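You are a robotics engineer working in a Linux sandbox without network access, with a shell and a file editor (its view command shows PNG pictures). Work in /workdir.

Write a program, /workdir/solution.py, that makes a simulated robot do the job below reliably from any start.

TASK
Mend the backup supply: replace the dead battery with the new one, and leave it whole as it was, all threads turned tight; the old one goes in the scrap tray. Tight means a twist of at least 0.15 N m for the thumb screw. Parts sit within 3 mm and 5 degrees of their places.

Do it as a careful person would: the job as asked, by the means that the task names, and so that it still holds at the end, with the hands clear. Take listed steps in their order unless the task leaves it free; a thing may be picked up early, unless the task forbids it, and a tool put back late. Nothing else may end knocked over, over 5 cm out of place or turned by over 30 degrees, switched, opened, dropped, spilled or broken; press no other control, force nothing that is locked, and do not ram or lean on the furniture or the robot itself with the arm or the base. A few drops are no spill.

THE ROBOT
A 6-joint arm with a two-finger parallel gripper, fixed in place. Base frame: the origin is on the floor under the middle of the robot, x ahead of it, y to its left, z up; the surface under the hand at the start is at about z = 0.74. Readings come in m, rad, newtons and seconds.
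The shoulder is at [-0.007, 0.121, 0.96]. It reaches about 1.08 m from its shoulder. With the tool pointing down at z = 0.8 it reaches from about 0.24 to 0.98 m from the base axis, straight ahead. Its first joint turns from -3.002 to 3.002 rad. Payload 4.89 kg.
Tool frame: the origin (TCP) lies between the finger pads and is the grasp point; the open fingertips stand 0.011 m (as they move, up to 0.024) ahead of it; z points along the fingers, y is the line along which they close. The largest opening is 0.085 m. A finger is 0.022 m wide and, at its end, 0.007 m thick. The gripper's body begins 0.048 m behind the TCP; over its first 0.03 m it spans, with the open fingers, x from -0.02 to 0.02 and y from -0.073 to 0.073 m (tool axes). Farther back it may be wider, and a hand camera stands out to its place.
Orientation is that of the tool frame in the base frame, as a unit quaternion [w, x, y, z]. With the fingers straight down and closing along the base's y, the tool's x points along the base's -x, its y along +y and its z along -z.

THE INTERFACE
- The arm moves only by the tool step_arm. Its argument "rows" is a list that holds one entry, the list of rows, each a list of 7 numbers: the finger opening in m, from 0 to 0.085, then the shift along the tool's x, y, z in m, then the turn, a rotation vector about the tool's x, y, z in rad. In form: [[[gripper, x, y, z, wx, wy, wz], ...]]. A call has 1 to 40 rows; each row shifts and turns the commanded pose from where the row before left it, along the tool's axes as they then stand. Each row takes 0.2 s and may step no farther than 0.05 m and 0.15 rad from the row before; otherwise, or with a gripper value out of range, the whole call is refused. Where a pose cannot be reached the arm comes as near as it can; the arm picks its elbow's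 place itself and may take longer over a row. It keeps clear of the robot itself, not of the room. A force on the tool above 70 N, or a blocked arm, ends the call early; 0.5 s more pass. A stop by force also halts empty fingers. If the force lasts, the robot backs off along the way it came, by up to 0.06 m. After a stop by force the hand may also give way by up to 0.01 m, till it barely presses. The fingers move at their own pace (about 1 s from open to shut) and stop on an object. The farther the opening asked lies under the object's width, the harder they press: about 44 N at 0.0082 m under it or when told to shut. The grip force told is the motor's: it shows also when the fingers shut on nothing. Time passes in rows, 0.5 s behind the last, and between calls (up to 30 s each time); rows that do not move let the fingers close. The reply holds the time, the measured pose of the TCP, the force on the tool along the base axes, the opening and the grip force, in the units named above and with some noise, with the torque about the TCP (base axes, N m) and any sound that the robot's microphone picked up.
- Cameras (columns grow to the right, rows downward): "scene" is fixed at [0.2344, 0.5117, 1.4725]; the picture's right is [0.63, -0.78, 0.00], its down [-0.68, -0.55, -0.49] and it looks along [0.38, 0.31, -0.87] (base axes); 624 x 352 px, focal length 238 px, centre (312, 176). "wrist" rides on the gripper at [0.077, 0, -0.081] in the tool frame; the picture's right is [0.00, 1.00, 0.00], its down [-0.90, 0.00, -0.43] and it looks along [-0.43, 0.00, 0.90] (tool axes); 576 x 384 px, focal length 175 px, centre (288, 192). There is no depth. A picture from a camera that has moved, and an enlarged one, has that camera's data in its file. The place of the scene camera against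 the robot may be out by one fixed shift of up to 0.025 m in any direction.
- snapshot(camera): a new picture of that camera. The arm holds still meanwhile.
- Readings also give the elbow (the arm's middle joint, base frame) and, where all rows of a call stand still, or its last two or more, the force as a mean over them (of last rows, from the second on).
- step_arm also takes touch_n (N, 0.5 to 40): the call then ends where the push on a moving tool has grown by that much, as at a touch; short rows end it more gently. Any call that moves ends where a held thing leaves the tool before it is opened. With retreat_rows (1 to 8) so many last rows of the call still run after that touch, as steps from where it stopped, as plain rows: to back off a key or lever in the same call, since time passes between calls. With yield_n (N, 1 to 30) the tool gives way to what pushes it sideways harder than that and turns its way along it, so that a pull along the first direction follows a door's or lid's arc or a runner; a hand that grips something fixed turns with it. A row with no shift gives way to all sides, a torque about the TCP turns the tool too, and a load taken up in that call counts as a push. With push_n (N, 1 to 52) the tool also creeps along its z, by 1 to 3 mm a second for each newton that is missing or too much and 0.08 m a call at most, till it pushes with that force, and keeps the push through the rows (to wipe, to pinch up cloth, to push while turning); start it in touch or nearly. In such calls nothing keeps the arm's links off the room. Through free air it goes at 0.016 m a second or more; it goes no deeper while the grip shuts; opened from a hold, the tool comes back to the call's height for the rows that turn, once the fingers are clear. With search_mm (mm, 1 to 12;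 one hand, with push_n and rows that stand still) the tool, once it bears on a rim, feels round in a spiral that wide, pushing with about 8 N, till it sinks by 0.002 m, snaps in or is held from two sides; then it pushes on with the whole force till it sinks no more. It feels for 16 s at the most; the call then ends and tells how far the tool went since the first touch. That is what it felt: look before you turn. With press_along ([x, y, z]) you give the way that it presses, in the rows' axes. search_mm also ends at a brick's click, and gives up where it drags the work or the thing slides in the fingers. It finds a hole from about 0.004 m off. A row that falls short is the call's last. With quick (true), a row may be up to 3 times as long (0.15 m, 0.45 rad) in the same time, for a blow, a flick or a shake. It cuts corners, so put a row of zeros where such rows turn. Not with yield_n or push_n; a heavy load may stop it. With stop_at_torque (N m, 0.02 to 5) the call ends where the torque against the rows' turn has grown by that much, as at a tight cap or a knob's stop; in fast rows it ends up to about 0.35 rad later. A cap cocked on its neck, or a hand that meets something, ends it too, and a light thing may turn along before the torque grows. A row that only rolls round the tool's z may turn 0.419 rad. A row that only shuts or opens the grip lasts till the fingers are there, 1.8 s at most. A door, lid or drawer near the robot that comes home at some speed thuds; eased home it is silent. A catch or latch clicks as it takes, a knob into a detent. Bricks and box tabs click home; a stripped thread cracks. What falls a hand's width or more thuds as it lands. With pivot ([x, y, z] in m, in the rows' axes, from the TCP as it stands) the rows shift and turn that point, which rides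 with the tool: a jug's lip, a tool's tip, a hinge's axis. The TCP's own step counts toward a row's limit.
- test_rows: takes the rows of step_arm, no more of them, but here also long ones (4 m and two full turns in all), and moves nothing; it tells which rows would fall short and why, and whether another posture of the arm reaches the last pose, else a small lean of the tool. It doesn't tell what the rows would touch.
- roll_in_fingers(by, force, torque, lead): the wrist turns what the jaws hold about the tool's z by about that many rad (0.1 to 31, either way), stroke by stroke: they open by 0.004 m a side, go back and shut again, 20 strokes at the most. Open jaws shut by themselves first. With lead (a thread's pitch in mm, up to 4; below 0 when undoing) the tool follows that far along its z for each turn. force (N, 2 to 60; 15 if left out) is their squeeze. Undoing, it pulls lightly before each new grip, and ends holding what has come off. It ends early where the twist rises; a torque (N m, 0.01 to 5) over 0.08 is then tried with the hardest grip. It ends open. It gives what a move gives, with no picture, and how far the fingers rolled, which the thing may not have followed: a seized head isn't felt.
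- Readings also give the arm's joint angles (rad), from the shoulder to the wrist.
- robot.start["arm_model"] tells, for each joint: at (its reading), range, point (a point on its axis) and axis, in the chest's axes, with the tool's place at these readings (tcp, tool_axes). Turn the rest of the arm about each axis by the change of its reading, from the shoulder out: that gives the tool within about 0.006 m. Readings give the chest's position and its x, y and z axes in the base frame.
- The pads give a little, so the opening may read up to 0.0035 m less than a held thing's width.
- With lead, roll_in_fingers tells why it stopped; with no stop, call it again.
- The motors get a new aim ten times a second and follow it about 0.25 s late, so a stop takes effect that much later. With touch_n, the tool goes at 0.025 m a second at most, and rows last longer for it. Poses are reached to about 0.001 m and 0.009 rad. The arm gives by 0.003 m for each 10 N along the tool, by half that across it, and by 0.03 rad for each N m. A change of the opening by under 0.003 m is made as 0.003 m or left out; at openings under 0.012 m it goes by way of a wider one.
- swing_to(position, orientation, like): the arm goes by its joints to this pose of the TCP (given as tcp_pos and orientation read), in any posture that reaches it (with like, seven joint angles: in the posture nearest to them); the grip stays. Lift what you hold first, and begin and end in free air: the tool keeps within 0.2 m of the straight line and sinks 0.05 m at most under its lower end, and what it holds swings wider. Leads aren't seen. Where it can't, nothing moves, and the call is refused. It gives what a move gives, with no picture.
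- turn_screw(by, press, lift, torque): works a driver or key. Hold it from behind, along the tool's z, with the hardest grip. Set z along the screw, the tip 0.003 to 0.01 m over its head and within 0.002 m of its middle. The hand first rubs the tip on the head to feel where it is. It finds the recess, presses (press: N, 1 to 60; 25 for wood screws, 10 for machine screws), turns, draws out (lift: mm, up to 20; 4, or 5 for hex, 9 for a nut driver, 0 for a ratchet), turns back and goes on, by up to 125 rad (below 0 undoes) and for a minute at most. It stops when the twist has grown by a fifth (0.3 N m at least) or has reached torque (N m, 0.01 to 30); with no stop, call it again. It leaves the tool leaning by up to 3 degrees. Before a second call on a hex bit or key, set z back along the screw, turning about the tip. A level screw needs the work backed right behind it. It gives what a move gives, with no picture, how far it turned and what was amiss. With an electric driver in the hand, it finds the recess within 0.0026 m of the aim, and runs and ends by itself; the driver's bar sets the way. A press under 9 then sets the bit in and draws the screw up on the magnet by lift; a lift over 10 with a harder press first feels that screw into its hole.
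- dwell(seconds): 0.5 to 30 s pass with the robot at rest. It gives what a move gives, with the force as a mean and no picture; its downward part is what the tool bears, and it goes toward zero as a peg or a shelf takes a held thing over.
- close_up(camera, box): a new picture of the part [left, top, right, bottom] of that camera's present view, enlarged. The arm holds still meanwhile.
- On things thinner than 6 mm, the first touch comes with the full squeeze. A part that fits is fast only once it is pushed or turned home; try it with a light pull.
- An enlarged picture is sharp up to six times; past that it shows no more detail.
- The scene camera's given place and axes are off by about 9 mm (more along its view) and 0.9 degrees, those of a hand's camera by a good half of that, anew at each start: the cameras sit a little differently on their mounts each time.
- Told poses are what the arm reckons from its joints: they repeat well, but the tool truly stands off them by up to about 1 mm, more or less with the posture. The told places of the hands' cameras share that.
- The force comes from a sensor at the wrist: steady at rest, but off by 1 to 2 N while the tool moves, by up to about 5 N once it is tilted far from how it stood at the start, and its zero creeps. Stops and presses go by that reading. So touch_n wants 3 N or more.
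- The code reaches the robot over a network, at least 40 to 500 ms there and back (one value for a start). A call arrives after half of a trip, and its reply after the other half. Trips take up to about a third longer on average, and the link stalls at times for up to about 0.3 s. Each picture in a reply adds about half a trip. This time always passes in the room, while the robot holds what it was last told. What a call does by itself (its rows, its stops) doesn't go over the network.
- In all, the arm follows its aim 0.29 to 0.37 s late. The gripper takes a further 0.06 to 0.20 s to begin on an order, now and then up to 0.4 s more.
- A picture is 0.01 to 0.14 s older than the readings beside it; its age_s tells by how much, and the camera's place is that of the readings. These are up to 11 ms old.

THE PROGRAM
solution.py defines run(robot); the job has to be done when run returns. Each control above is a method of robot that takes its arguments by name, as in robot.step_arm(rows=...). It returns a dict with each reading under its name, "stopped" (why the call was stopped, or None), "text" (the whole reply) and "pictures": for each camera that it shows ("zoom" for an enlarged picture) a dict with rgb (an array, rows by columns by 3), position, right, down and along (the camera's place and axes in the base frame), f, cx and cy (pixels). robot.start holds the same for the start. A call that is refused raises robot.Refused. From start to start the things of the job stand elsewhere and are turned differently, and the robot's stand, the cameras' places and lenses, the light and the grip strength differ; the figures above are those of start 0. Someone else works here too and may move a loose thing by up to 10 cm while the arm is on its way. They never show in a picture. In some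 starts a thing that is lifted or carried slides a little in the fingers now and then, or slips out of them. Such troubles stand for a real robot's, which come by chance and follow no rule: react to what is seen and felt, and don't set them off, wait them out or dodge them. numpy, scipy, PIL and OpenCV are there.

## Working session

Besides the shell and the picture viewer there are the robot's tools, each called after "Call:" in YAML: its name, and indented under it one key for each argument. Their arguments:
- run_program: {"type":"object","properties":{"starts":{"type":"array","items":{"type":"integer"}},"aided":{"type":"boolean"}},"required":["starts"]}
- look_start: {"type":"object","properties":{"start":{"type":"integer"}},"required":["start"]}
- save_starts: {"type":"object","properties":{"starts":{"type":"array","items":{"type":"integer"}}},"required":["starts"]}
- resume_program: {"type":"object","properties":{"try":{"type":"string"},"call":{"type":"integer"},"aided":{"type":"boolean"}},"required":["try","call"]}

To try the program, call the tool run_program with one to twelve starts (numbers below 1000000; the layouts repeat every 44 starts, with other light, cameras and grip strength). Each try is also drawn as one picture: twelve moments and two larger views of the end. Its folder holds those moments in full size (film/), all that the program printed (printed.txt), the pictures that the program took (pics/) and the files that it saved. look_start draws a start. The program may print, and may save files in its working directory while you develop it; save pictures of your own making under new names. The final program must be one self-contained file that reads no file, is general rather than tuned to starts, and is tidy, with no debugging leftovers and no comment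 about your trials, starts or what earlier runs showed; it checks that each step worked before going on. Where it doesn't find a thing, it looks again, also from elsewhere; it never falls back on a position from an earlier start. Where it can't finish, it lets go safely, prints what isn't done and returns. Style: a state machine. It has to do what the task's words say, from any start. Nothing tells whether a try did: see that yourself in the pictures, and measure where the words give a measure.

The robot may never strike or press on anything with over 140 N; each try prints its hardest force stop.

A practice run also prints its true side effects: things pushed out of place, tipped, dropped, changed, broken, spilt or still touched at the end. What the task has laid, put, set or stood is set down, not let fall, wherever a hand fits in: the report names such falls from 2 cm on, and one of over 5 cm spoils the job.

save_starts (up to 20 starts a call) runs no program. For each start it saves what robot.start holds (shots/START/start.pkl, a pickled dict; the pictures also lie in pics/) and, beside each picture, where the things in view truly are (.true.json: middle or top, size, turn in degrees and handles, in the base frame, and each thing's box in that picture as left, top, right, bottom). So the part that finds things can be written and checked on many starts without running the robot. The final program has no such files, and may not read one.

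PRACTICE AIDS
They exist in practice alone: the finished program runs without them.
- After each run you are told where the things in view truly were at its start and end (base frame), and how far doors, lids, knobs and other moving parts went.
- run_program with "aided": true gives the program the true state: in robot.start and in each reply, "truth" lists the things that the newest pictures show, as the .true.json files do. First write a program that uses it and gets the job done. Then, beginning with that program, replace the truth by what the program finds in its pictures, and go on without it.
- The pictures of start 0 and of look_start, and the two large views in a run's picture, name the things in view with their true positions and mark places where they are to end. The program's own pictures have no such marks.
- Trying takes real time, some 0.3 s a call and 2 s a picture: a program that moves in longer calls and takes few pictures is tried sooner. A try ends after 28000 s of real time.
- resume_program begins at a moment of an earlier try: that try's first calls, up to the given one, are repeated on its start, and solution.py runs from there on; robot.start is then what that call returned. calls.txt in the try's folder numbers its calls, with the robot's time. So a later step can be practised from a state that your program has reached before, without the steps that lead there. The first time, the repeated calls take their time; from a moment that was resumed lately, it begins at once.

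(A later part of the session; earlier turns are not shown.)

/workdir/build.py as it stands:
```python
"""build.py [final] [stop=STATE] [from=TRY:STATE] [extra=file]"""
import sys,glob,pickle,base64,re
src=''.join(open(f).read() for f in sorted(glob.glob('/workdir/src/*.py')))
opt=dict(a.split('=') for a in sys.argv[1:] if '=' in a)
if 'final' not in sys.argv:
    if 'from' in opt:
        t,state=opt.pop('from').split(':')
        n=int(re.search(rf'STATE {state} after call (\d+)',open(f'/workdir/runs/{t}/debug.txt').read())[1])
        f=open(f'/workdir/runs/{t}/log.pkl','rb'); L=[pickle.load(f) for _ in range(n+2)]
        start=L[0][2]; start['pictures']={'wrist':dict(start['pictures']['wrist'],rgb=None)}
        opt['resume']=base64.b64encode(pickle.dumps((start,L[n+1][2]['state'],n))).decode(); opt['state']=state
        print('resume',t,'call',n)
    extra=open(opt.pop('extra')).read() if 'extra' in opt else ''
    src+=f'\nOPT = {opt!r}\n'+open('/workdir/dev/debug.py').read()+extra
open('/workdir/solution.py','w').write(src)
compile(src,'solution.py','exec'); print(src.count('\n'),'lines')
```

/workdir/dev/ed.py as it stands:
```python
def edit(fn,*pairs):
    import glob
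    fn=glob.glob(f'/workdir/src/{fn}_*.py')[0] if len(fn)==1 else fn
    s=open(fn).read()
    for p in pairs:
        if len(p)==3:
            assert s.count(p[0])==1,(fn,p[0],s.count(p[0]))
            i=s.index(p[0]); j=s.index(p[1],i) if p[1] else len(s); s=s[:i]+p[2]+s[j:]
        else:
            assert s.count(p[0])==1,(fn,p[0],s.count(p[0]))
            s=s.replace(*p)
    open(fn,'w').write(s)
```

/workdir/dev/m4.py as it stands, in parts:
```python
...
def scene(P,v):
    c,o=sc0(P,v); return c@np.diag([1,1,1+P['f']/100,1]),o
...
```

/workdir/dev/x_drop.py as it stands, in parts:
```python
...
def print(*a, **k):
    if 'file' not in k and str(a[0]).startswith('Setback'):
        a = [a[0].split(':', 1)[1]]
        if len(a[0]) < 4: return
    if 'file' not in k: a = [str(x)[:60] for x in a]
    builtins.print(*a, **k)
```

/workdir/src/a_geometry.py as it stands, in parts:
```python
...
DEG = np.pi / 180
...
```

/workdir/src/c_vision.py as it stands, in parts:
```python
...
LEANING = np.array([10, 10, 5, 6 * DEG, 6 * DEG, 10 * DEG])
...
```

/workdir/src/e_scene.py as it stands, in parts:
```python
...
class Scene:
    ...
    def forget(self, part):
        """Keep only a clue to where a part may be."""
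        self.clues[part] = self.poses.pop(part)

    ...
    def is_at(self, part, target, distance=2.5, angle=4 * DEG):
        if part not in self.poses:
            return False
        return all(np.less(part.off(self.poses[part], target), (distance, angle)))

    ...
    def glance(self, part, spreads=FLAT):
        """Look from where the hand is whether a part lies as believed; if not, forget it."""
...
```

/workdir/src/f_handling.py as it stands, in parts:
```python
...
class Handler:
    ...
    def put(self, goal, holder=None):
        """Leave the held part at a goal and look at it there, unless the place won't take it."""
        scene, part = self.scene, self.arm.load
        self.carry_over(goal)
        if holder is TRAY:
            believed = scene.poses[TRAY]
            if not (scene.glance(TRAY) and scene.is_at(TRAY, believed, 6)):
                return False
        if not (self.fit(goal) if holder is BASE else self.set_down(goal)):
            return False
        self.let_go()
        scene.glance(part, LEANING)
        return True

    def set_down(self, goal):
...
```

```bash
cd /workdir && cat dev/show.py dev/t.py; python dev/show.py 028_start89:54,41; awk '/STATE FIT_LINK/,/STATE FIT_SCREW/' runs/028_start89/debug.txt | grep -v "^  .* step" | cut -c1-175
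```

```text
"""show.py run:call,call ... draws the fits"""
exec(open('/workdir/dev/t.py').read())
ims=[]
for a in sys.argv[1:]:
    run,ids=a.split(':'); L=runlog(run); S={s[0]:s for s in readsee(run)}
    for i in map(int,ids.split(',')):
        s=S.get(i) or (S.get(i+2) or S.get(i+3))
        if s and (s[0]==i or s[2]==2):
            p=PARTS[s[1]]; v=logview(L,i,p); ims.append(label(drawq(v,p.shape,s[4]),f'{run} {i} q{quality(p.shape,s[4],v):.2f}'))
        else: ims.append(label(draw(logview(L,i),[]),f'{run} {i}'))
sheet(ims,3 if len(ims)>4 else 2,size=(576,384) if len(ims)>4 else (768,512))
import glob,json,pickle,time,sys
from PIL import Image
for _f in sorted(glob.glob('/workdir/src/*.py')): exec(compile(open(_f).read(),_f,'exec'))
np.set_printoptions(precision=2,suppress=True,linewidth=200)
def readlog(fn):
    f=open(fn,'rb');out=[]
    while 1:
        try: n,k,r=pickle.load(f)
        except Exception: return out
        for p in r.get('pictures',{}).values(): p['rgb']=cv2.imdecode(p['rgb'],1)
        out.append((n,k,r))
def toolpose(r):
    q=list(r['orientation']);return frame(Rotation.from_quat(q[1:]+q[:1]).as_matrix(),np.array(r['tcp_pos'])*1000)
def draw(view,items):
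    im=np.clip(view.rgb,0,255).astype(np.uint8).copy()
    for (sh,T),col in zip(items,((0,255,0),(255,0,255),(0,200,255),(255,255,0))):
        for u in outline(sh,T,view,view.matrix)[2]: cv2.circle(im,tuple(int(a) for a in np.round(u*16)),16,col,-1,cv2.LINE_AA,4)
    return im
def sheet(ims,n=3,fn='/workdir/pics/m.png',size=(576,384)):
    ims=[cv2.resize(np.asarray(d,np.uint8),size,interpolation=cv2.INTER_AREA) for d in ims]
    while len(ims)%n: ims.append(ims[0]*0)
    Image.fromarray(np.vstack([np.hstack(ims[i:i+n]) for i in range(0,len(ims),n)])).save(fn)
def desc(T): return f"{np.round(T[:3,3],1)} yaw {heading(T)/DEG:.1f} up {np.round(T[2,:3],3)}"
PARTS={p.name:p for p in (DEAD,NEW,LINK,CLAMP,COVER,SCREW,TRAY,BASE)}
def logview(L,i,*without):
    n,k,r=L[i]; st=r['state']; last=next(x[2] for x in L[i::-1] if 'tcp_pos' in x[2])
    v=View(list(r['pictures'].values())[0]); v.place(st['bench'],st['lens']); v.tool=inverse(st['bench'])@toolpose(last)
    st['poses'].setdefault(BASE.name,np.eye(4))
    v.placed=FIXTURES+[it for nm,T in st['poses'].items() if PARTS[nm] not in without for it in PARTS[nm].shape.at(T)]
    v.screens=Bodies(v.placed+hand(round(min(85,last['finger_gap']*1000)),False).at(v.tool)); return v
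def readsee(run):
    f=open(f'/workdir/runs/{run}/see.pkl','rb');out=[]
    while 1:
        try: out.append(pickle.load(f))
        except Exception: return out
def runlog(run):
    import re
    L=readlog(f'/workdir/runs/{run}/log.pkl'); m=re.match(r'  (\d+) dwel',open(f'/workdir/runs/{run}/debug.txt').read())
    return L[:1]*(int(m[1])-1 if m else 0)+L
def label(im,t):
    im=np.ascontiguousarray(im); cv2.putText(im,t,(5,22),0,0.7,(0,0,0),4); cv2.putText(im,t,(5,22),0,0.7,(255,255,0),1); return im
def readlog(fn,upto=10**9):
    f=open(fn,'rb');out=[]
    class Lazy(dict):
        def __getitem__(s,k):
            v=dict.__getitem__(s,k); return cv2.imdecode(v,1) if k=='rgb' else v
    while len(out)<upto:
        try: n,k,r=pickle.load(f)
        except Exception: break
        r['pictures']={c:Lazy(p) for c,p in r.get('pictures',{}).items()}
        out.append((n,k,r))
    return out
def ortho(v,z,T=np.eye(4),x=(-100,100),y=(-56,56),s=8):
    X_,Y_=np.meshgrid(np.arange(x[0]*s,x[1]*s)/s,np.arange(y[1]*s,y[0]*s,-1)/s)
    px=projected(v.matrix@T,np.stack([X_,Y_,X_*0+z],-1)).astype(np.float32)
    im=(255*(np.clip(cv2.remap(v.rgb,px,None,cv2.INTER_CUBIC),0,255)/255)**.6).astype(np.uint8)
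    for a in range(x[0]//10*10,x[1],10):
        cv2.putText(im,str(a),((a-x[0])*s-10,12),0,.4,(255,255,0))
        for b in range(y[0]//10*10,y[1],10):
            cv2.drawMarker(im,((a-x[0])*s,(y[1]-b)*s),(255,255,0),0,5)
            cv2.putText(im,str(b),(0,(y[1]-b)*s),0,.4,(255,255,0))
    return im
def drawq(view,shape,pose,s=2):
    im=cv2.resize(np.clip(view.rgb,0,255).astype(np.uint8),None,fx=s,fy=s,interpolation=cv2.INTER_CUBIC)
    points,tangents,pixels,normals=outline(shape,pose,view,view.matrix)
    if not len(points): return im
    slack=max(1.2,0.45*view.millimetre(pose[:3,3])); o,st=view.edges_near(pixels,normals,2*slack)
    hits=ramp(st,0,0.45)*ramp(np.abs(o),1.6*slack,0.6*slack)
    P=lambda u:tuple(int(a) for a in np.round(((u+.5)*s-.5)*16))
    for u,h in zip(pixels,hits): cv2.circle(im,P(u),28,(int(255*(1-h)),int(255*h),0),-1,cv2.LINE_AA,4)
    spots,cols=shape.spots_from(moved(inverse(pose),view.eye)); sh=view.shows(moved(pose,spots))
    for u,c in zip(projected(view.matrix@pose,spots[sh]),cols[sh]):
        h=view.colours[c,int(round(u[1])),int(round(u[0]))]; cv2.circle(im,P(u),16*7,(int(255*(1-h)),int(255*h),255),2,cv2.LINE_AA,4)
    return im
def cases(runs,name,pick=lambda s:True,upto=10**9):
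    out=[]
    for run in runs:
        L=runlog(run)
        for s in readsee(run):
            if s[1]==name and s[2]==1 and s[0]<upto and pick(s):
                v=logview(L,s[0],PARTS[name]); st=L[s[0]][2]['state']
                if st['load'] and st['load']!=name: v.screens=Bodies(v.placed+hand(43,False).at(v.tool)+PARTS[st['load']].shape.at(v.tool@st['in_hand']))
                v.held=st['load']==name; out.append((s,v))
    return out
STATE FIT_LINK after call 169
PLAN terminal link grip (0 0 17.8) y-0.0 u(0 0) open 56 goal (-24.1 0 64.7) y0.1 u(0 0) 0.1s
SEE 171 terminal link x1 q=0.96 (-39.2 -104.8 14) y0.2 u(-24.9 0.1) d(0.5 -0.1 0.7) a(0 -0.1 0) 0.6s TRUE (-40.5 -105.5 8.6) yaw -0.0 tilt 14
SEE 175 terminal link x1 q=0.93 (-39.2 -103.8 27.7) y0.2 u(-24.6 0.1) d(-0.2 1 -0.7) a(0.3 -0.2 0.1) 0.6s TRUE (-40.5 -105.5 22.6) yaw -0.0 tilt 14
SETBACK the hand did not get where it should: stopped in row 6: the held thing left the tool; the commanded pose is now the measured one
  177 dwel t=555.8 (-28.5 -37.8 108.1) y0.1 u(-8.7 0.4 -99.6) F(-0.6 -1.1 -0.3) gap=24.5/0.2
SEE 181 backup supply x1 q=0.98 (-0.3 0 1.3) y0.1 u(0 0) d(-0.2 0 1.3) a(0 0 0) 0.6s TRUE (-0.8 -0.8 38.6) yaw -0.0 tilt 0
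STATE FIT_LINK after call 181
SEE 185 terminal link x2 q=0.23 (-30.8 -31.3 92.8) y1.5 u(-2.7 14) d(-0.8 5.6 3.8) a(8 -3.2 0.8) 0.9s TRUE (-32 -80 8.6) yaw -0.0 tilt 14
SEE 185 terminal link x2 q=0.24 (-18.6 -1.3 58.9) y-6.0 u(16.2 20.9) d(5.7 -1.3 -5.9) a(11.7 -9.9 -5) 0.5s TRUE (-32 -80 8.6) yaw -0.0 tilt 14
SEE 189 terminal link x2 q=0.93 (-30.1 -79.3 14.4) y0.3 u(-23.2 -0.4) d(0 0 0.3) a(4 -0.6 -0.4) 1.2s TRUE (-32 -80 8.6) yaw -0.0 tilt 14
SEE 189 terminal link x2 q=0.42 (-30.1 -79.4 14.4) y-179.8 u(23.8 -1.3) d(0 -0.1 0.3) a(5 -0.3 -0.8) 0.5s TRUE (-32 -80 8.6) yaw -0.0 tilt 14
SEE 189 terminal link x2 q=0.63 (-30.1 -79.4 14.4) y0.2 u(-24.2 -1.2 -97) d(0 -0.1 0.4) a(4.9 0 -0.7) 0.6s TRUE (-32 -80 8.6) yaw -0.0 tilt 14
SEE 189 terminal link x2 q=0.65 (-30.1 -79.3 14.4) y-179.8 u(23.5 0.3 -97.2) d(0 -0.1 0.3) a(4.5 -0.5 -0.6) 0.6s TRUE (-32 -80 8.6) yaw -0.0 tilt 14
PLAN terminal link grip (0 0 19.7) y-90.0 u(0 0) open 64 goal (190 -70 13.3) y0.0 u(-25 0) 1.6s
SEE 191 terminal link x1 q=0.99 (-30 -79.2 14.3) y0.5 u(-25 0) d(0.1 0.1 -0.1) a(0 0 0.2) 0.6s TRUE (-32 -80 8.6) yaw -0.0 tilt 14
SEE 195 terminal link x1 q=0.86 (-29.8 -78.3 27.2) y0.6 u(-23.4 1) d(0.1 0.7 -0.4) a(0.5 -0.7 -0.1) 0.6s TRUE (-31.3 -79.3 21.6) yaw 1.0 tilt 14
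SEE 197 terminal link x1 q=0.91 (190.1 -70.4 28) y-0.1 u(-25.7 0.1) d(0 0 -0.2) a(0.4 0.2 0) 0.6s TRUE (188.6 -71.6 22.6) yaw -0.0 tilt 15
SEE 202 terminal link x1 q=0.98 (190.6 -70.1 13.8) y0.4 u(-24.1 0) d(0.3 -0.1 -0.1) a(0 -0.1 0.4) 0.6s TRUE (188.6 -71.6 8.6) yaw -0.0 tilt 14
PLAN terminal link grip (0 0 17.8) y-0.0 u(0 0) open 56 goal (-24.3 0 64.7) y0.1 u(0 0) 0.1s
SEE 204 terminal link x1 q=0.97 (190.1 -70.6 13.8) y0.4 u(-25 0) d(-0.5 -0.4 0) a(0 0 0) 0.6s TRUE (188.6 -71.6 8.6) yaw -0.0 tilt 14
SEE 209 terminal link x1 q=0.93 (189.9 -70.4 27.2) y0.3 u(-25.1 -0.1) d(-0.2 0.8 0) a(0.1 0 0.1) 0.7s TRUE (188.6 -71.6 22.6) yaw -0.0 tilt 14
SEE 213 terminal link x1 q=0.93 (-22.9 0.6 88.5) y0.1 u(0.7 0.2) d(0.7 0.2 0.5) a(0 -0.2 0) 0.6s TRUE (-23.5 -0.8 83.6) yaw -0.0 tilt 0
SEE 220 terminal link x1 q=0.98 (-24.4 0.1 66.1) y0.4 u(0 -0.3) d(-0.3 -0.1 0) a(-0.3 -0.1 0.1) 0.7s TRUE (-24.9 -0.8 60.6) yaw -0.0 tilt 0
SEE 222 backup supply x1 q=0.97 (-0.2 0 1.1) y0.1 u(0.1 0.2) d(0.1 0 1.1) a(0.1 0 0) 0.6s TRUE (-0.8 -0.8 38.6) yaw -0.0 tilt 0
STATE FIT_CLAMP after call 222
PLAN battery clamp grip (0 0 26.8) y0.0 u(0 0) open 34 goal (51.8 0.1 58) y-89.9 u(0 0) 0.1s
SEE 226 battery clamp x1 q=0.87 (71.1 -104.9 21.4) y-89.9 u(0 0) d(0.4 -0.1 0) a(0 0 -0.1) 0.7s TRUE (70.5 -106.2 16.6) yaw -0.0 tilt 0
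SEE 231 battery clamp x1 q=0.77 (71.1 -104.8 35.4) y-90.0 u(-0.5 -1.4) d(0.4 0.5 0) a(0.3 1 0) 0.6s TRUE (70.5 -106.2 30.6) yaw -0.0 tilt 1
SEE 233 battery clamp x1 q=0.80 (51.8 0.5 92.4) y-90.1 u(-0.2 -0.9) d(0 -0.3 -0.1) a(0 0.3 0) 0.6s TRUE (51.5 -0.8 88.6) yaw -0.0 tilt 0
SEE 238 battery clamp x1 q=0.93 (51.9 0.3 59) y-90.0 u(0.2 0.2) d(0 -0.2 0.3) a(-0.4 -0.1 0) 0.7s TRUE (51.5 -0.8 54.6) yaw -0.0 tilt 0
SEE 240 backup supply x1 q=0.96 (-0.3 0 1) y0.1 u(0.1 0) d(0 0 1) a(0 0 0.1) 0.7s TRUE (-0.8 -0.8 38.6) yaw -0.0 tilt 0
STATE FIT_COVER after call 240
PLAN cover grip (0 0 51.8) y-0.0 u(0 0) open 34 goal (-0.3 0 57) y0.1 u(0 0) 0.0s
SEE 242 cover x1 q=0.59 (-220.3 -62.3 31.8) y0.3 u(0.1 12.2) d(-0.6 1.6 0.9) a(0 0 0) 0.7s TRUE (-220.1 -65.8 31.6) yaw -0.0 tilt 0
SEE 247 cover x1 q=0.71 (-220.8 -62 48.2) y0.7 u(1.3 10.7) d(-0.4 0.2 3.2) a(-1 -0.7 0.2) 0.5s TRUE (-220.1 -67.2 45.6) yaw -0.0 tilt 0
SEE 250 cover x1 q=0.86 (0.6 -2.7 66.7) y0.2 u(-1.9 -6.4) d(0.4 -3 -9.5) a(-3.7 1.4 0) 0.6s TRUE (-0.1 -2.9 73.6) yaw -0.0 tilt 4
SEE 258 cover x1 q=0.88 (-0.4 0.5 57) y0.1 u(-0.1 0.5) d(0.4 0.3 0) a(0.3 -0.3 -0.2) 0.6s TRUE (-0.8 -0.8 64.6) yaw -0.0 tilt 0
SEE 260 cover x1 q=0.95 (0 0.4 57.1) y0.1 u(0 0) d(0.3 0.4 0.1) a(0 0 -0.1) 0.6s TRUE (-0.8 -0.8 64.6) yaw -0.0 tilt 0
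STATE FIT_SCREW after call 260
```

View /workdir/pics/m.png

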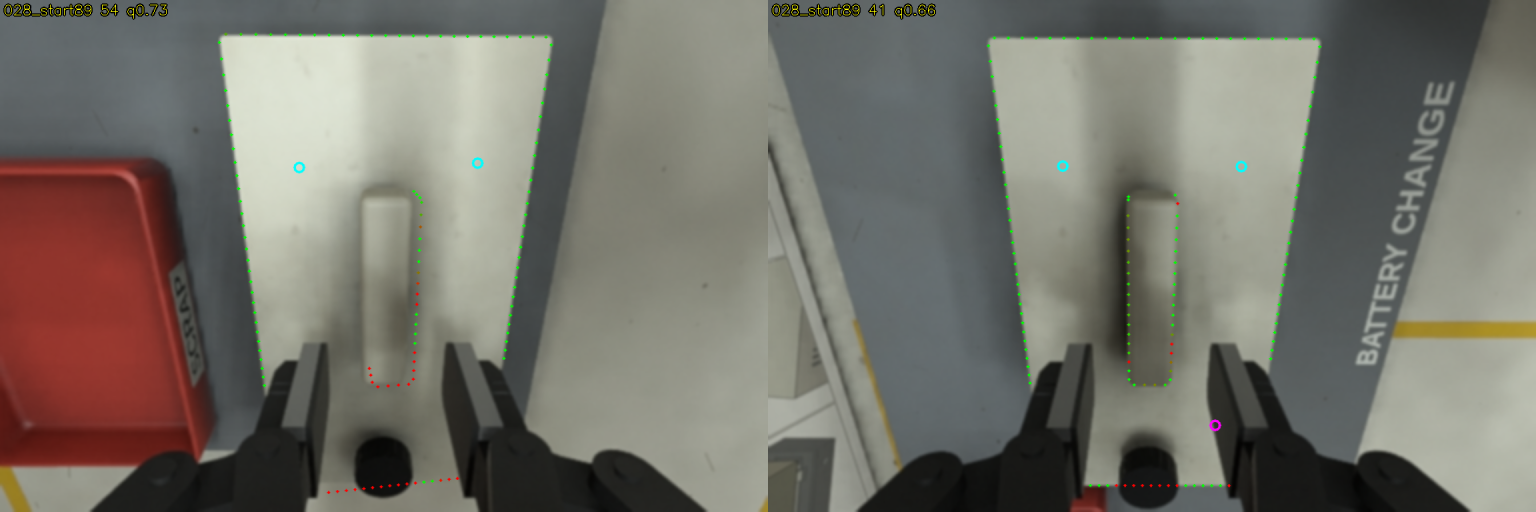

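```bash
cd /workdir && python - <<'E'
exec(open('dev/ed.py').read())
edit('f',
('''        """Leave the held part at a goal and look at it there, unless the place won't take it."""
''','''        """Leave the held part at a goal, unless the place won't take it.

        One picture may confirm that the part is there; anything else calls for a proper look.
        """
'''),
('''        scene.glance(part, LEANING)
        return True
''','''        if scene.glance(part, LEANING) and not scene.is_at(part, goal, angle=3 * DEG):
            scene.forget(part)
        return True
'''))
E
awk '/SETBACK|q=0.0[0-9] .*/' runs/028_start88/debug.txt | cut -c1-170; grep -B6 -A22 "x1 q=0.07" runs/028_start88/debug.txt | cut -c1-170; cat runs/028_start88/calls.txt | head -3
```

```text
SEE 18 new battery x2 q=0.03 (243.8 80.2 17.1) y0.5 u(1 0.2) d(-1.2 0.2 2.1) a(0.1 -0.6 0.5) 1.4s TRUE (229.9 15 28.3) yaw -114.0 tilt 0
SEE 122 new battery x1 q=0.07 (222.8 10.9 26.3) y-116.7 u(-0.1 -0.3) d(-6.2 -4.1 -0.6) a(0.1 0.1 -2.4) 0.6s TRUE (176.9 12.9 28.3) yaw -116.0 tilt 0
SEE 126 new battery x2 q=0.09 (211.4 2.6 28.4) y-118.4 u(-9.4 17.1) d(-17.6 -12.4 1.5) a(0.4 -11.2 -4.6) 1.0s TRUE (176.9 12.9 28.3) yaw -116.0 tilt 0
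SEE 118 dead battery x1 q=0.93 (-244.6 80.6 30.6) y-0.0 u(0 -0.2) d(-0.2 0.2 0.4) a(-0.2 0.2 -0.1) 0.6s TRUE (-243.8 80.3 32.3) yaw -0.0 tilt 0
  119 step17 t=400.1 (0.7 29.5 153.6) y-89.9 u(0.1 0.3) F(-0.1 -0.3 0.5) gap=85.3/0.1
SEE 120 backup supply x1 q=0.91 (0 0 1) y0.0 u(0.2 -0.1) d(0 0 1) a(0 -0.1 0.1) 0.6s TRUE (0.8 -0.5 38.3) yaw -0.0 tilt 0
STATE FIT_BATTERY after call 120
PLAN new battery grip (-3 0 30.6) y-0.0 u(0 0) open 61 goal (28 0 31) y0.0 u(0 0) 0.6s
  121 step12 t=404.9 (230.4 17.3 89.1) y-114.2 u(0 0.2) F(-0.1 0 1.1) gap=61.2/0.0
SEE 122 new battery x1 q=0.07 (222.8 10.9 26.3) y-116.7 u(-0.1 -0.3) d(-6.2 -4.1 -0.6) a(0.1 0.1 -2.4) 0.6s TRUE (176.9 12.9 28.3) yaw -116.0 tilt 0
  123 step9 t=408.1 (190 -10 202.6) y-90.0 u(-27.7 0.1 -96.1) F(0.3 -1 -0.3) gap=85.3/0.1
  125 step8 t=410.5 (270 39.2 202.2) y-89.9 u(0.2 -0.4) F(-0.2 -0.4 0.5) gap=85.3/0.0
SEE 126 new battery x2 q=0.09 (211.4 2.6 28.4) y-118.4 u(-9.4 17.1) d(-17.6 -12.4 1.5) a(0.4 -11.2 -4.6) 1.0s TRUE (176.9 12.9 28.3) yaw -116.0 tilt 0
SEE 126 new battery x2 q=0.23 (28.7 -1.3 14.2) y0.0 u(-2.8 2.5) d(0.7 -1.3 -16.8) a(1.5 1.6 0) 0.7s TRUE (176.9 12.9 28.3) yaw -116.0 tilt 0
  127 step9 t=416.6 (137.1 17.2 147.4) y-90.1 u(-27.6 -0.1 -96.1) F(0.1 -0.9 -0.2) gap=85.3/0.1
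  129 step8 t=419.0 (217 50.1 141.9) y-90.0 u(-0.2 -0.1) F(-0.4 -0.3 0.5) gap=85.3/0.1
SEE 130 new battery x2 q=0.76 (176.5 13.2 26.9) y64.0 u(-1.1 0.2) d(0.2 0.2 -0.1) a(0.3 0.3 0) 1.1s TRUE (176.9 12.9 28.3) yaw -116.0 tilt 0
SEE 130 new battery x2 q=0.76 (176.5 13.2 26.9) y-116.0 u(1.1 -0.2) d(0.2 0.2 -0.1) a(0.3 0.3 0) 0.6s TRUE (176.9 12.9 28.3) yaw -116.0 tilt 0
SEE 130 new battery x2 q=0.29 (176.5 13.2 26.9) y64.0 u(-1 -0.3) d(0.2 0.2 0) a(0.3 0.3 0) 0.8s TRUE (176.9 12.9 28.3) yaw -116.0 tilt 0
SEE 130 new battery x2 q=0.76 (176.5 13.2 26.9) y-116.0 u(0.9 0.2) d(0.2 0.2 0) a(0.4 0.3 0) 0.7s TRUE (176.9 12.9 28.3) yaw -116.0 tilt 0
PLAN new battery grip (-3 0 30.6) y0.0 u(0 0) open 61 goal (28 0 31) y0.0 u(0 0) 0.1s
  131 step9 t=425.2 (178.2 16.1 89.2) y-115.9 u(0 -0.2) F(0.1 -0.2 1) gap=61.2/0.1
SEE 132 new battery x1 q=0.96 (176.4 13.7 26.8) y-116.0 u(0 0) d(0 0.4 -0.1) a(0 0 0) 0.6s TRUE (176.9 12.9 28.3) yaw -116.0 tilt 0
  133 step12T5 t=429.0 (178.1 16 57.3) y-115.9 u(0 -0.2) F(-0.1 -0.3 1.1) gap=61.2/0.2
  134 step3 t=430.7 (178.6 15.7 57.5) y-115.9 u(0.1 -0.4) F(1.8 -2.3 2) gap=42.8/28.5
  135 step9T30 t=433.2 (177.5 16.2 70.9) y-115.9 u(0 -0.2) F(-0.2 -0.1 -5.3) gap=42.8/27.3
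SEE 136 new battery x1 q=0.91 (175.4 14.1 40) y-116.0 u(-0.1 -0.3) d(-0.9 0.4 -0.2) a(0.1 0.2 -0.1) 0.7s TRUE (176.2 13.6 42.3) yaw -116.0 tilt 0
  137 step20 t=438.6 (25.4 1.4 116.2) y-0.3 u(0.1 -0.3) F(0.6 -0.4 -5) gap=42.8/27.9
SEE 138 new battery x1 q=0.71 (28.1 1.7 85.5) y-0.2 u(1.3 -1) d(-0.1 1.3 0.2) a(-0.5 -0.7 0.1) 0.7s TRUE (29.8 1.7 87.3) yaw -0.0 tilt 0
  139 step2 t=440.4 (25.9 -0.1 115.4) y-0.3 u(-1.5 -1.1) F(0.3 -0.1 -5.1) gap=42.8/28.2
  140 step6T5 t=442.3 (25.1 -0.5 96.8) y-0.3 u(-1.5 -1.1) F(0.1 -0.1 -4.4) gap=42.8/27.9
  141 step24T12 t=447.2 (24.7 -0.3 62.8) y-0.2 u(-0.9 -0.7) F(0.7 -0.1 -3.7) gap=42.8/28.1 stopped in row 22: the force on the tool changed by as much as was asked; the c
1 5.1 s step_arm
2 5.2 s snapshot
3 6.6 s step_arm
```

```bash
cd /workdir && python build.py final && awk 'length>100{print FILENAME": "FNR}' solution.py; python -m pyflakes solution.py 2>&1 | head; python - <<'E'
import re,ast,collections
s=open('/workdir/solution.py').read()
t=ast.parse(s)
names=set()
for n in ast.walk(t):
    if isinstance(n,(ast.FunctionDef,ast.ClassDef)): names.add(n.name)
    if isinstance(n,ast.Name) and isinstance(n.ctx,ast.Store): names.add(n.id)
    if isinstance(n,ast.Attribute) and isinstance(n.ctx,ast.Store): names.add(n.attr)
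    if isinstance(n,ast.arg): names.add(n.arg)
print([n for n in names if len(re.findall(r'\b'+n+r'\b',s))<2])
E
python build.py cap=2500
```

```text
1726 lines
python3.13: No module named pyflakes
['fit_clamp', 'fit_link', 'scrap_battery', 'fit_battery', 'remove_clamp', 'loosen_screw', 'remove_link', 'inspect', 'keep_screw', 'remove_cover', 'fit_screw', 'fit_cover', 'survey', 'tighten_screw']
1810 lines
```

Call:
run_program:
  starts: [100,101,102,103,104,105,106,107,132,133,134,135]
  aided: true

```text
start 100: the program ran to its end; ended at 771 s after 213 calls; force stops 0; side effects: none; picture: runs/029_start100/film.png
truly, at the start (base frame, m): new battery middle [0.823, 0.368, 0.781], turned 42.0 degrees; supply cover middle [0.566, 0.53, 0.816], turned -45.0 degrees; thumb screw middle [0.516, 0.58, 0.835], turned -45.0 degrees; ups scrap top [0.449, 0.76, 0.756], turned -45.0 degrees
truly, at the end (base frame, m): supply cover middle [0.566, 0.53, 0.817], turned -45.0 degrees; thumb screw middle [0.516, 0.58, 0.835], turned -17.0 degrees; dead battery middle [0.45, 0.76, 0.785], turned -45.0 degrees; ups scrap top [0.449, 0.76, 0.756], turned -45.0 degrees; backup supply unit middle [0.566, 0.53, 0.791], turned -45.0 degrees; grey job board middle [0.573, 0.537, 0.746], turned -45.0 degrees; scrap tray middle [0.449, 0.76, 0.767], turned -45.0 degrees; backup supply leaflet middle [0.744, 0.756, 0.873], turned -45.0 degrees
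The supply is mended.

start 101: the program ran to its end; ended at 790 s after 210 calls; force stops 0; side effects: none; picture: runs/029_start101/film.png
truly, at the start (base frame, m): new battery middle [0.841, 0.51, 0.781], turned -138.0 degrees; supply cover middle [0.565, 0.601, 0.816], turned -45.0 degrees; thumb screw middle [0.516, 0.651, 0.835], turned -45.0 degrees; ups scrap top [0.449, 0.831, 0.756], turned -45.0 degrees
truly, at the end (base frame, m): supply cover middle [0.566, 0.602, 0.817], turned -45.0 degrees; thumb screw middle [0.516, 0.651, 0.835], turned -12.0 degrees; dead battery middle [0.432, 0.814, 0.785], turned -45.0 degrees; ups scrap top [0.449, 0.831, 0.756], turned -45.0 degrees; backup supply unit middle [0.565, 0.601, 0.791], turned -45.0 degrees; grey job board middle [0.573, 0.608, 0.746], turned -45.0 degrees; scrap tray middle [0.449, 0.831, 0.767], turned -45.0 degrees; backup supply leaflet middle [0.75, 0.831, 0.873], turned -44.0 degrees
The supply is mended.

start 102: the program ran to its end; ended at 793 s after 232 calls; force stops 0; side effects: none; picture: runs/029_start102/film.png
truly, at the start (base frame, m): new battery middle [0.729, 0.357, 0.781], turned -67.0 degrees; supply cover middle [0.495, 0.53, 0.816], turned -45.0 degrees; thumb screw middle [0.445, 0.58, 0.835], turned -45.0 degrees; ups scrap top [0.378, 0.76, 0.756], turned -45.0 degrees; backup supply unit middle [0.495, 0.53, 0.791], turned -45.0 degrees; grey job board middle [0.502, 0.537, 0.746], turned -45.0 degrees
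truly, at the end (base frame, m): supply cover middle [0.495, 0.531, 0.817], turned -45.0 degrees; thumb screw middle [0.445, 0.58, 0.835], turned -14.0 degrees; dead battery middle [0.379, 0.76, 0.785], turned -45.0 degrees; ups scrap top [0.378, 0.76, 0.756], turned -45.0 degrees; backup supply unit middle [0.495, 0.53, 0.791], turned -45.0 degrees; grey job board middle [0.502, 0.537, 0.746], turned -45.0 degrees; scrap tray middle [0.378, 0.76, 0.767], turned -45.0 degrees; backup supply leaflet middle [0.698, 0.739, 0.873], turned -46.0 degrees
Setback while trying to put the new battery in: the hand did not get where it should: stopped in row 9: the held thing left the tool; the commanded pose is now the measured one.
The supply is mended.

start 103: the program ran to its end; ended at 862 s after 233 calls; force stops 0; side effects: none; picture: runs/029_start103/film.png
truly, at the start (base frame, m): new battery middle [0.926, 0.441, 0.781], turned -38.0 degrees; supply cover middle [0.601, 0.566, 0.816], turned -45.0 degrees; thumb screw middle [0.552, 0.615, 0.835], turned -45.0 degrees; ups scrap top [0.484, 0.795, 0.756], turned -45.0 degrees
truly, at the end (base frame, m): supply cover middle [0.601, 0.566, 0.817], turned -45.0 degrees; thumb screw middle [0.551, 0.615, 0.835], turned -15.0 degrees; dead battery middle [0.496, 0.783, 0.785], turned -45.0 degrees; ups scrap top [0.484, 0.795, 0.756], turned -45.0 degrees; backup supply unit middle [0.601, 0.566, 0.791], turned -45.0 degrees; grey job board middle [0.608, 0.573, 0.746], turned -45.0 degrees; scrap tray middle [0.484, 0.795, 0.767], turned -45.0 degrees; backup supply leaflet middle [0.792, 0.788, 0.873], turned -47.0 degrees
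The supply is mended.

start 104: the program ran to its end; ended at 747 s after 212 calls; force stops 0; side effects: none; picture: runs/029_start104/film.png
truly, at the start (base frame, m): new battery middle [0.764, 0.489, 0.781], turned -169.0 degrees; supply cover middle [0.565, 0.672, 0.816], turned -45.0 degrees; ups scrap top [0.449, 0.902, 0.756], turned -45.0 degrees
truly, at the end (base frame, m): supply cover middle [0.565, 0.673, 0.817], turned -45.0 degrees; thumb screw middle [0.516, 0.722, 0.835], turned -13.0 degrees; dead battery middle [0.442, 0.874, 0.785], turned 135.0 degrees; backup supply unit middle [0.565, 0.672, 0.791], turned -45.0 degrees; grey job board middle [0.573, 0.679, 0.746], turned -45.0 degrees; scrap tray middle [0.449, 0.902, 0.767], turned -45.0 degrees; backup supply leaflet middle [0.774, 0.883, 0.873], turned -46.0 degrees
The supply is mended.

start 105: the program ran to its end; ended at 793 s after 213 calls; force stops 0; side effects: none; picture: runs/029_start105/film.png
truly, at the start (base frame, m): new battery middle [0.838, 0.48, 0.781], turned 66.0 degrees; supply cover middle [0.601, 0.566, 0.816], turned -45.0 degrees; thumb screw middle [0.552, 0.615, 0.835], turned -45.0 degrees; ups scrap top [0.484, 0.795, 0.756], turned -45.0 degrees
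truly, at the end (base frame, m): supply cover middle [0.601, 0.566, 0.817], turned -45.0 degrees; thumb screw middle [0.551, 0.615, 0.835], turned -13.0 degrees; dead battery middle [0.468, 0.779, 0.785], turned -45.0 degrees; ups scrap top [0.484, 0.796, 0.756], turned -45.0 degrees; backup supply unit middle [0.601, 0.566, 0.791], turned -45.0 degrees; grey job board middle [0.608, 0.573, 0.746], turned -45.0 degrees; scrap tray middle [0.484, 0.796, 0.767], turned -45.0 degrees; backup supply leaflet middle [0.806, 0.763, 0.873], turned -44.0 degrees
The supply is mended.

start 106: the program ran to its end; ended at 872 s after 237 calls; force stops 0; side effects: none; picture: runs/029_start106/film.png
truly, at the start (base frame, m): new battery middle [0.73, 0.443, 0.781], turned 29.0 degrees; supply cover middle [0.53, 0.566, 0.816], turned -45.0 degrees; thumb screw middle [0.481, 0.615, 0.835], turned -45.0 degrees; ups scrap top [0.413, 0.796, 0.756], turned -45.0 degrees; blue staff t-shirt middle [0.878, 0.22, 0.784], its own corners (two of the hem, then the upper outer ends) [[0.818, 0.149, 0.743], [0.873, 0.241, 0.742], [0.912, 0.072, 0.752], [0.788, 0.214, 0.741]], the middle of its top edge [0.978, 0.276, 0.745], 12% lying open
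truly, at the end (base frame, m): supply cover middle [0.53, 0.567, 0.817], turned -45.0 degrees; thumb screw middle [0.48, 0.615, 0.835], turned -14.0 degrees; dead battery middle [0.414, 0.796, 0.785], turned -45.0 degrees; ups scrap top [0.413, 0.796, 0.756], turned -45.0 degrees; backup supply unit middle [0.53, 0.566, 0.791], turned -45.0 degrees; grey job board middle [0.537, 0.573, 0.746], turned -45.0 degrees; scrap tray middle [0.413, 0.796, 0.767], turned -45.0 degrees; backup supply leaflet middle [0.694, 0.81, 0.873], turned -46.0 degrees
Setback while trying to take the cover off: the cover is not in the fingers as it was.
The supply is mended.

start 107: the program ran to its end; ended at 782 s after 214 calls; force stops 0; side effects: none; picture: runs/029_start107/film.png
truly, at the start (base frame, m): new battery middle [0.808, 0.452, 0.781], turned -140.0 degrees; supply cover middle [0.565, 0.531, 0.816], turned -45.0 degrees; thumb screw middle [0.516, 0.58, 0.835], turned -45.0 degrees; ups scrap top [0.449, 0.76, 0.756], turned -45.0 degrees; scrap tray middle [0.449, 0.76, 0.767], turned -45.0 degrees
truly, at the end (base frame, m): supply cover middle [0.565, 0.531, 0.817], turned -45.0 degrees; thumb screw middle [0.516, 0.58, 0.835], turned -19.0 degrees; dead battery middle [0.449, 0.761, 0.785], turned -45.0 degrees; ups scrap top [0.449, 0.76, 0.756], turned -45.0 degrees; backup supply unit middle [0.565, 0.531, 0.791], turned -45.0 degrees; grey job board middle [0.573, 0.538, 0.746], turned -45.0 degrees; scrap tray middle [0.449, 0.76, 0.767], turned -45.0 degrees; backup supply leaflet middle [0.777, 0.738, 0.873], turned -44.0 degrees
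The supply is mended.

start 132: the program ran to its end; ended at 763 s after 207 calls; force stops 0; side effects: none; picture: runs/029_start132/film.png
truly, at the start (base frame, m): new battery middle [0.597, 0.45, 0.781], turned -159.0 degrees; supply cover middle [0.424, 0.601, 0.816], turned -45.0 degrees; thumb screw middle [0.375, 0.651, 0.835], turned -45.0 degrees; ups scrap top [0.307, 0.831, 0.756], turned -45.0 degrees
truly, at the end (base frame, m): supply cover middle [0.424, 0.601, 0.817], turned -45.0 degrees; thumb screw middle [0.375, 0.651, 0.835], turned 16.0 degrees; dead battery middle [0.308, 0.832, 0.785], turned -45.0 degrees; ups scrap top [0.307, 0.831, 0.756], turned -45.0 degrees; backup supply unit middle [0.424, 0.601, 0.791], turned -45.0 degrees; grey job board middle [0.431, 0.608, 0.746], turned -45.0 degrees; scrap tray middle [0.307, 0.831, 0.767], turned -45.0 degrees; backup supply leaflet middle [0.639, 0.794, 0.873], turned -45.0 degrees
The supply is mended.

start 133: the program ran to its end; ended at 822 s after 207 calls; force stops 0; side effects: none; picture: runs/029_start133/film.png
truly, at the start (base frame, m): new battery middle [0.697, 0.556, 0.781], turned -137.0 degrees; supply cover middle [0.495, 0.672, 0.816], turned -45.0 degrees; thumb screw middle [0.445, 0.721, 0.835], turned -45.0 degrees
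truly, at the end (base frame, m): supply cover middle [0.495, 0.672, 0.817], turned -45.0 degrees; thumb screw middle [0.446, 0.721, 0.835], turned 17.0 degrees; dead battery middle [0.362, 0.885, 0.785], turned 135.0 degrees; backup supply unit middle [0.495, 0.672, 0.791], turned -45.0 degrees; grey job board middle [0.502, 0.679, 0.746], turned -45.0 degrees; scrap tray middle [0.378, 0.902, 0.767], turned -45.0 degrees; backup supply leaflet middle [0.695, 0.882, 0.873], turned -46.0 degrees
The supply is mended.

start 134: the program ran to its end; ended at 760 s after 212 calls; force stops 0; side effects: none; picture: runs/029_start134/film.png
truly, at the start (base frame, m): new battery middle [0.73, 0.451, 0.781], turned -16.0 degrees; supply cover middle [0.495, 0.53, 0.816], turned -45.0 degrees; thumb screw middle [0.445, 0.58, 0.835], turned -45.0 degrees; ups scrap top [0.378, 0.76, 0.756], turned -45.0 degrees; blue staff t-shirt middle [0.843, 0.185, 0.784], its own corners (two of the hem, then the upper outer ends) [[0.782, 0.113, 0.743], [0.837, 0.205, 0.742], [0.877, 0.037, 0.752], [0.752, 0.178, 0.741]], the middle of its top edge [0.943, 0.24, 0.745], 12% lying open
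truly, at the end (base frame, m): supply cover middle [0.495, 0.53, 0.817], turned -45.0 degrees; thumb screw middle [0.445, 0.58, 0.835], turned -15.0 degrees; dead battery middle [0.379, 0.76, 0.785], turned -45.0 degrees; ups scrap top [0.378, 0.76, 0.756], turned -45.0 degrees; backup supply unit middle [0.495, 0.53, 0.791], turned -45.0 degrees; grey job board middle [0.502, 0.537, 0.746], turned -45.0 degrees; scrap tray middle [0.378, 0.76, 0.767], turned -45.0 degrees; backup supply leaflet middle [0.746, 0.69, 0.873], turned -45.0 degrees
The supply is mended.

start 135: the program ran to its end; ended at 780 s after 208 calls; force stops 0; side effects: none; picture: runs/029_start135/film.png
truly, at the start (base frame, m): new battery middle [0.848, 0.344, 0.781], turned -126.0 degrees; supply cover middle [0.566, 0.53, 0.816], turned -45.0 degrees; thumb screw middle [0.516, 0.58, 0.835], turned -45.0 degrees; ups scrap top [0.449, 0.76, 0.756], turned -45.0 degrees; backup supply unit middle [0.566, 0.53, 0.791], turned -45.0 degrees; grey job board middle [0.573, 0.537, 0.746], turned -45.0 degrees; blue staff t-shirt middle [0.914, 0.185, 0.784], its own corners (two of the hem, then the upper outer ends) [[0.853, 0.113, 0.743], [0.908, 0.205, 0.742], [0.948, 0.037, 0.752], [0.823, 0.178, 0.741]], the middle of its top edge [1.014, 0.24, 0.745], 12% lying open
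truly, at the end (base frame, m): supply cover middle [0.566, 0.53, 0.817], turned -45.0 degrees; thumb screw middle [0.516, 0.58, 0.835], turned -15.0 degrees; dead battery middle [0.45, 0.76, 0.785], turned -45.0 degrees; ups scrap top [0.449, 0.76, 0.756], turned -45.0 degrees; backup supply unit middle [0.566, 0.53, 0.791], turned -45.0 degrees; grey job board middle [0.573, 0.537, 0.746], turned -45.0 degrees; scrap tray middle [0.449, 0.76, 0.767], turned -45.0 degrees; backup supply leaflet middle [0.765, 0.744, 0.873], turned -46.0 degrees
The supply is mended.
```

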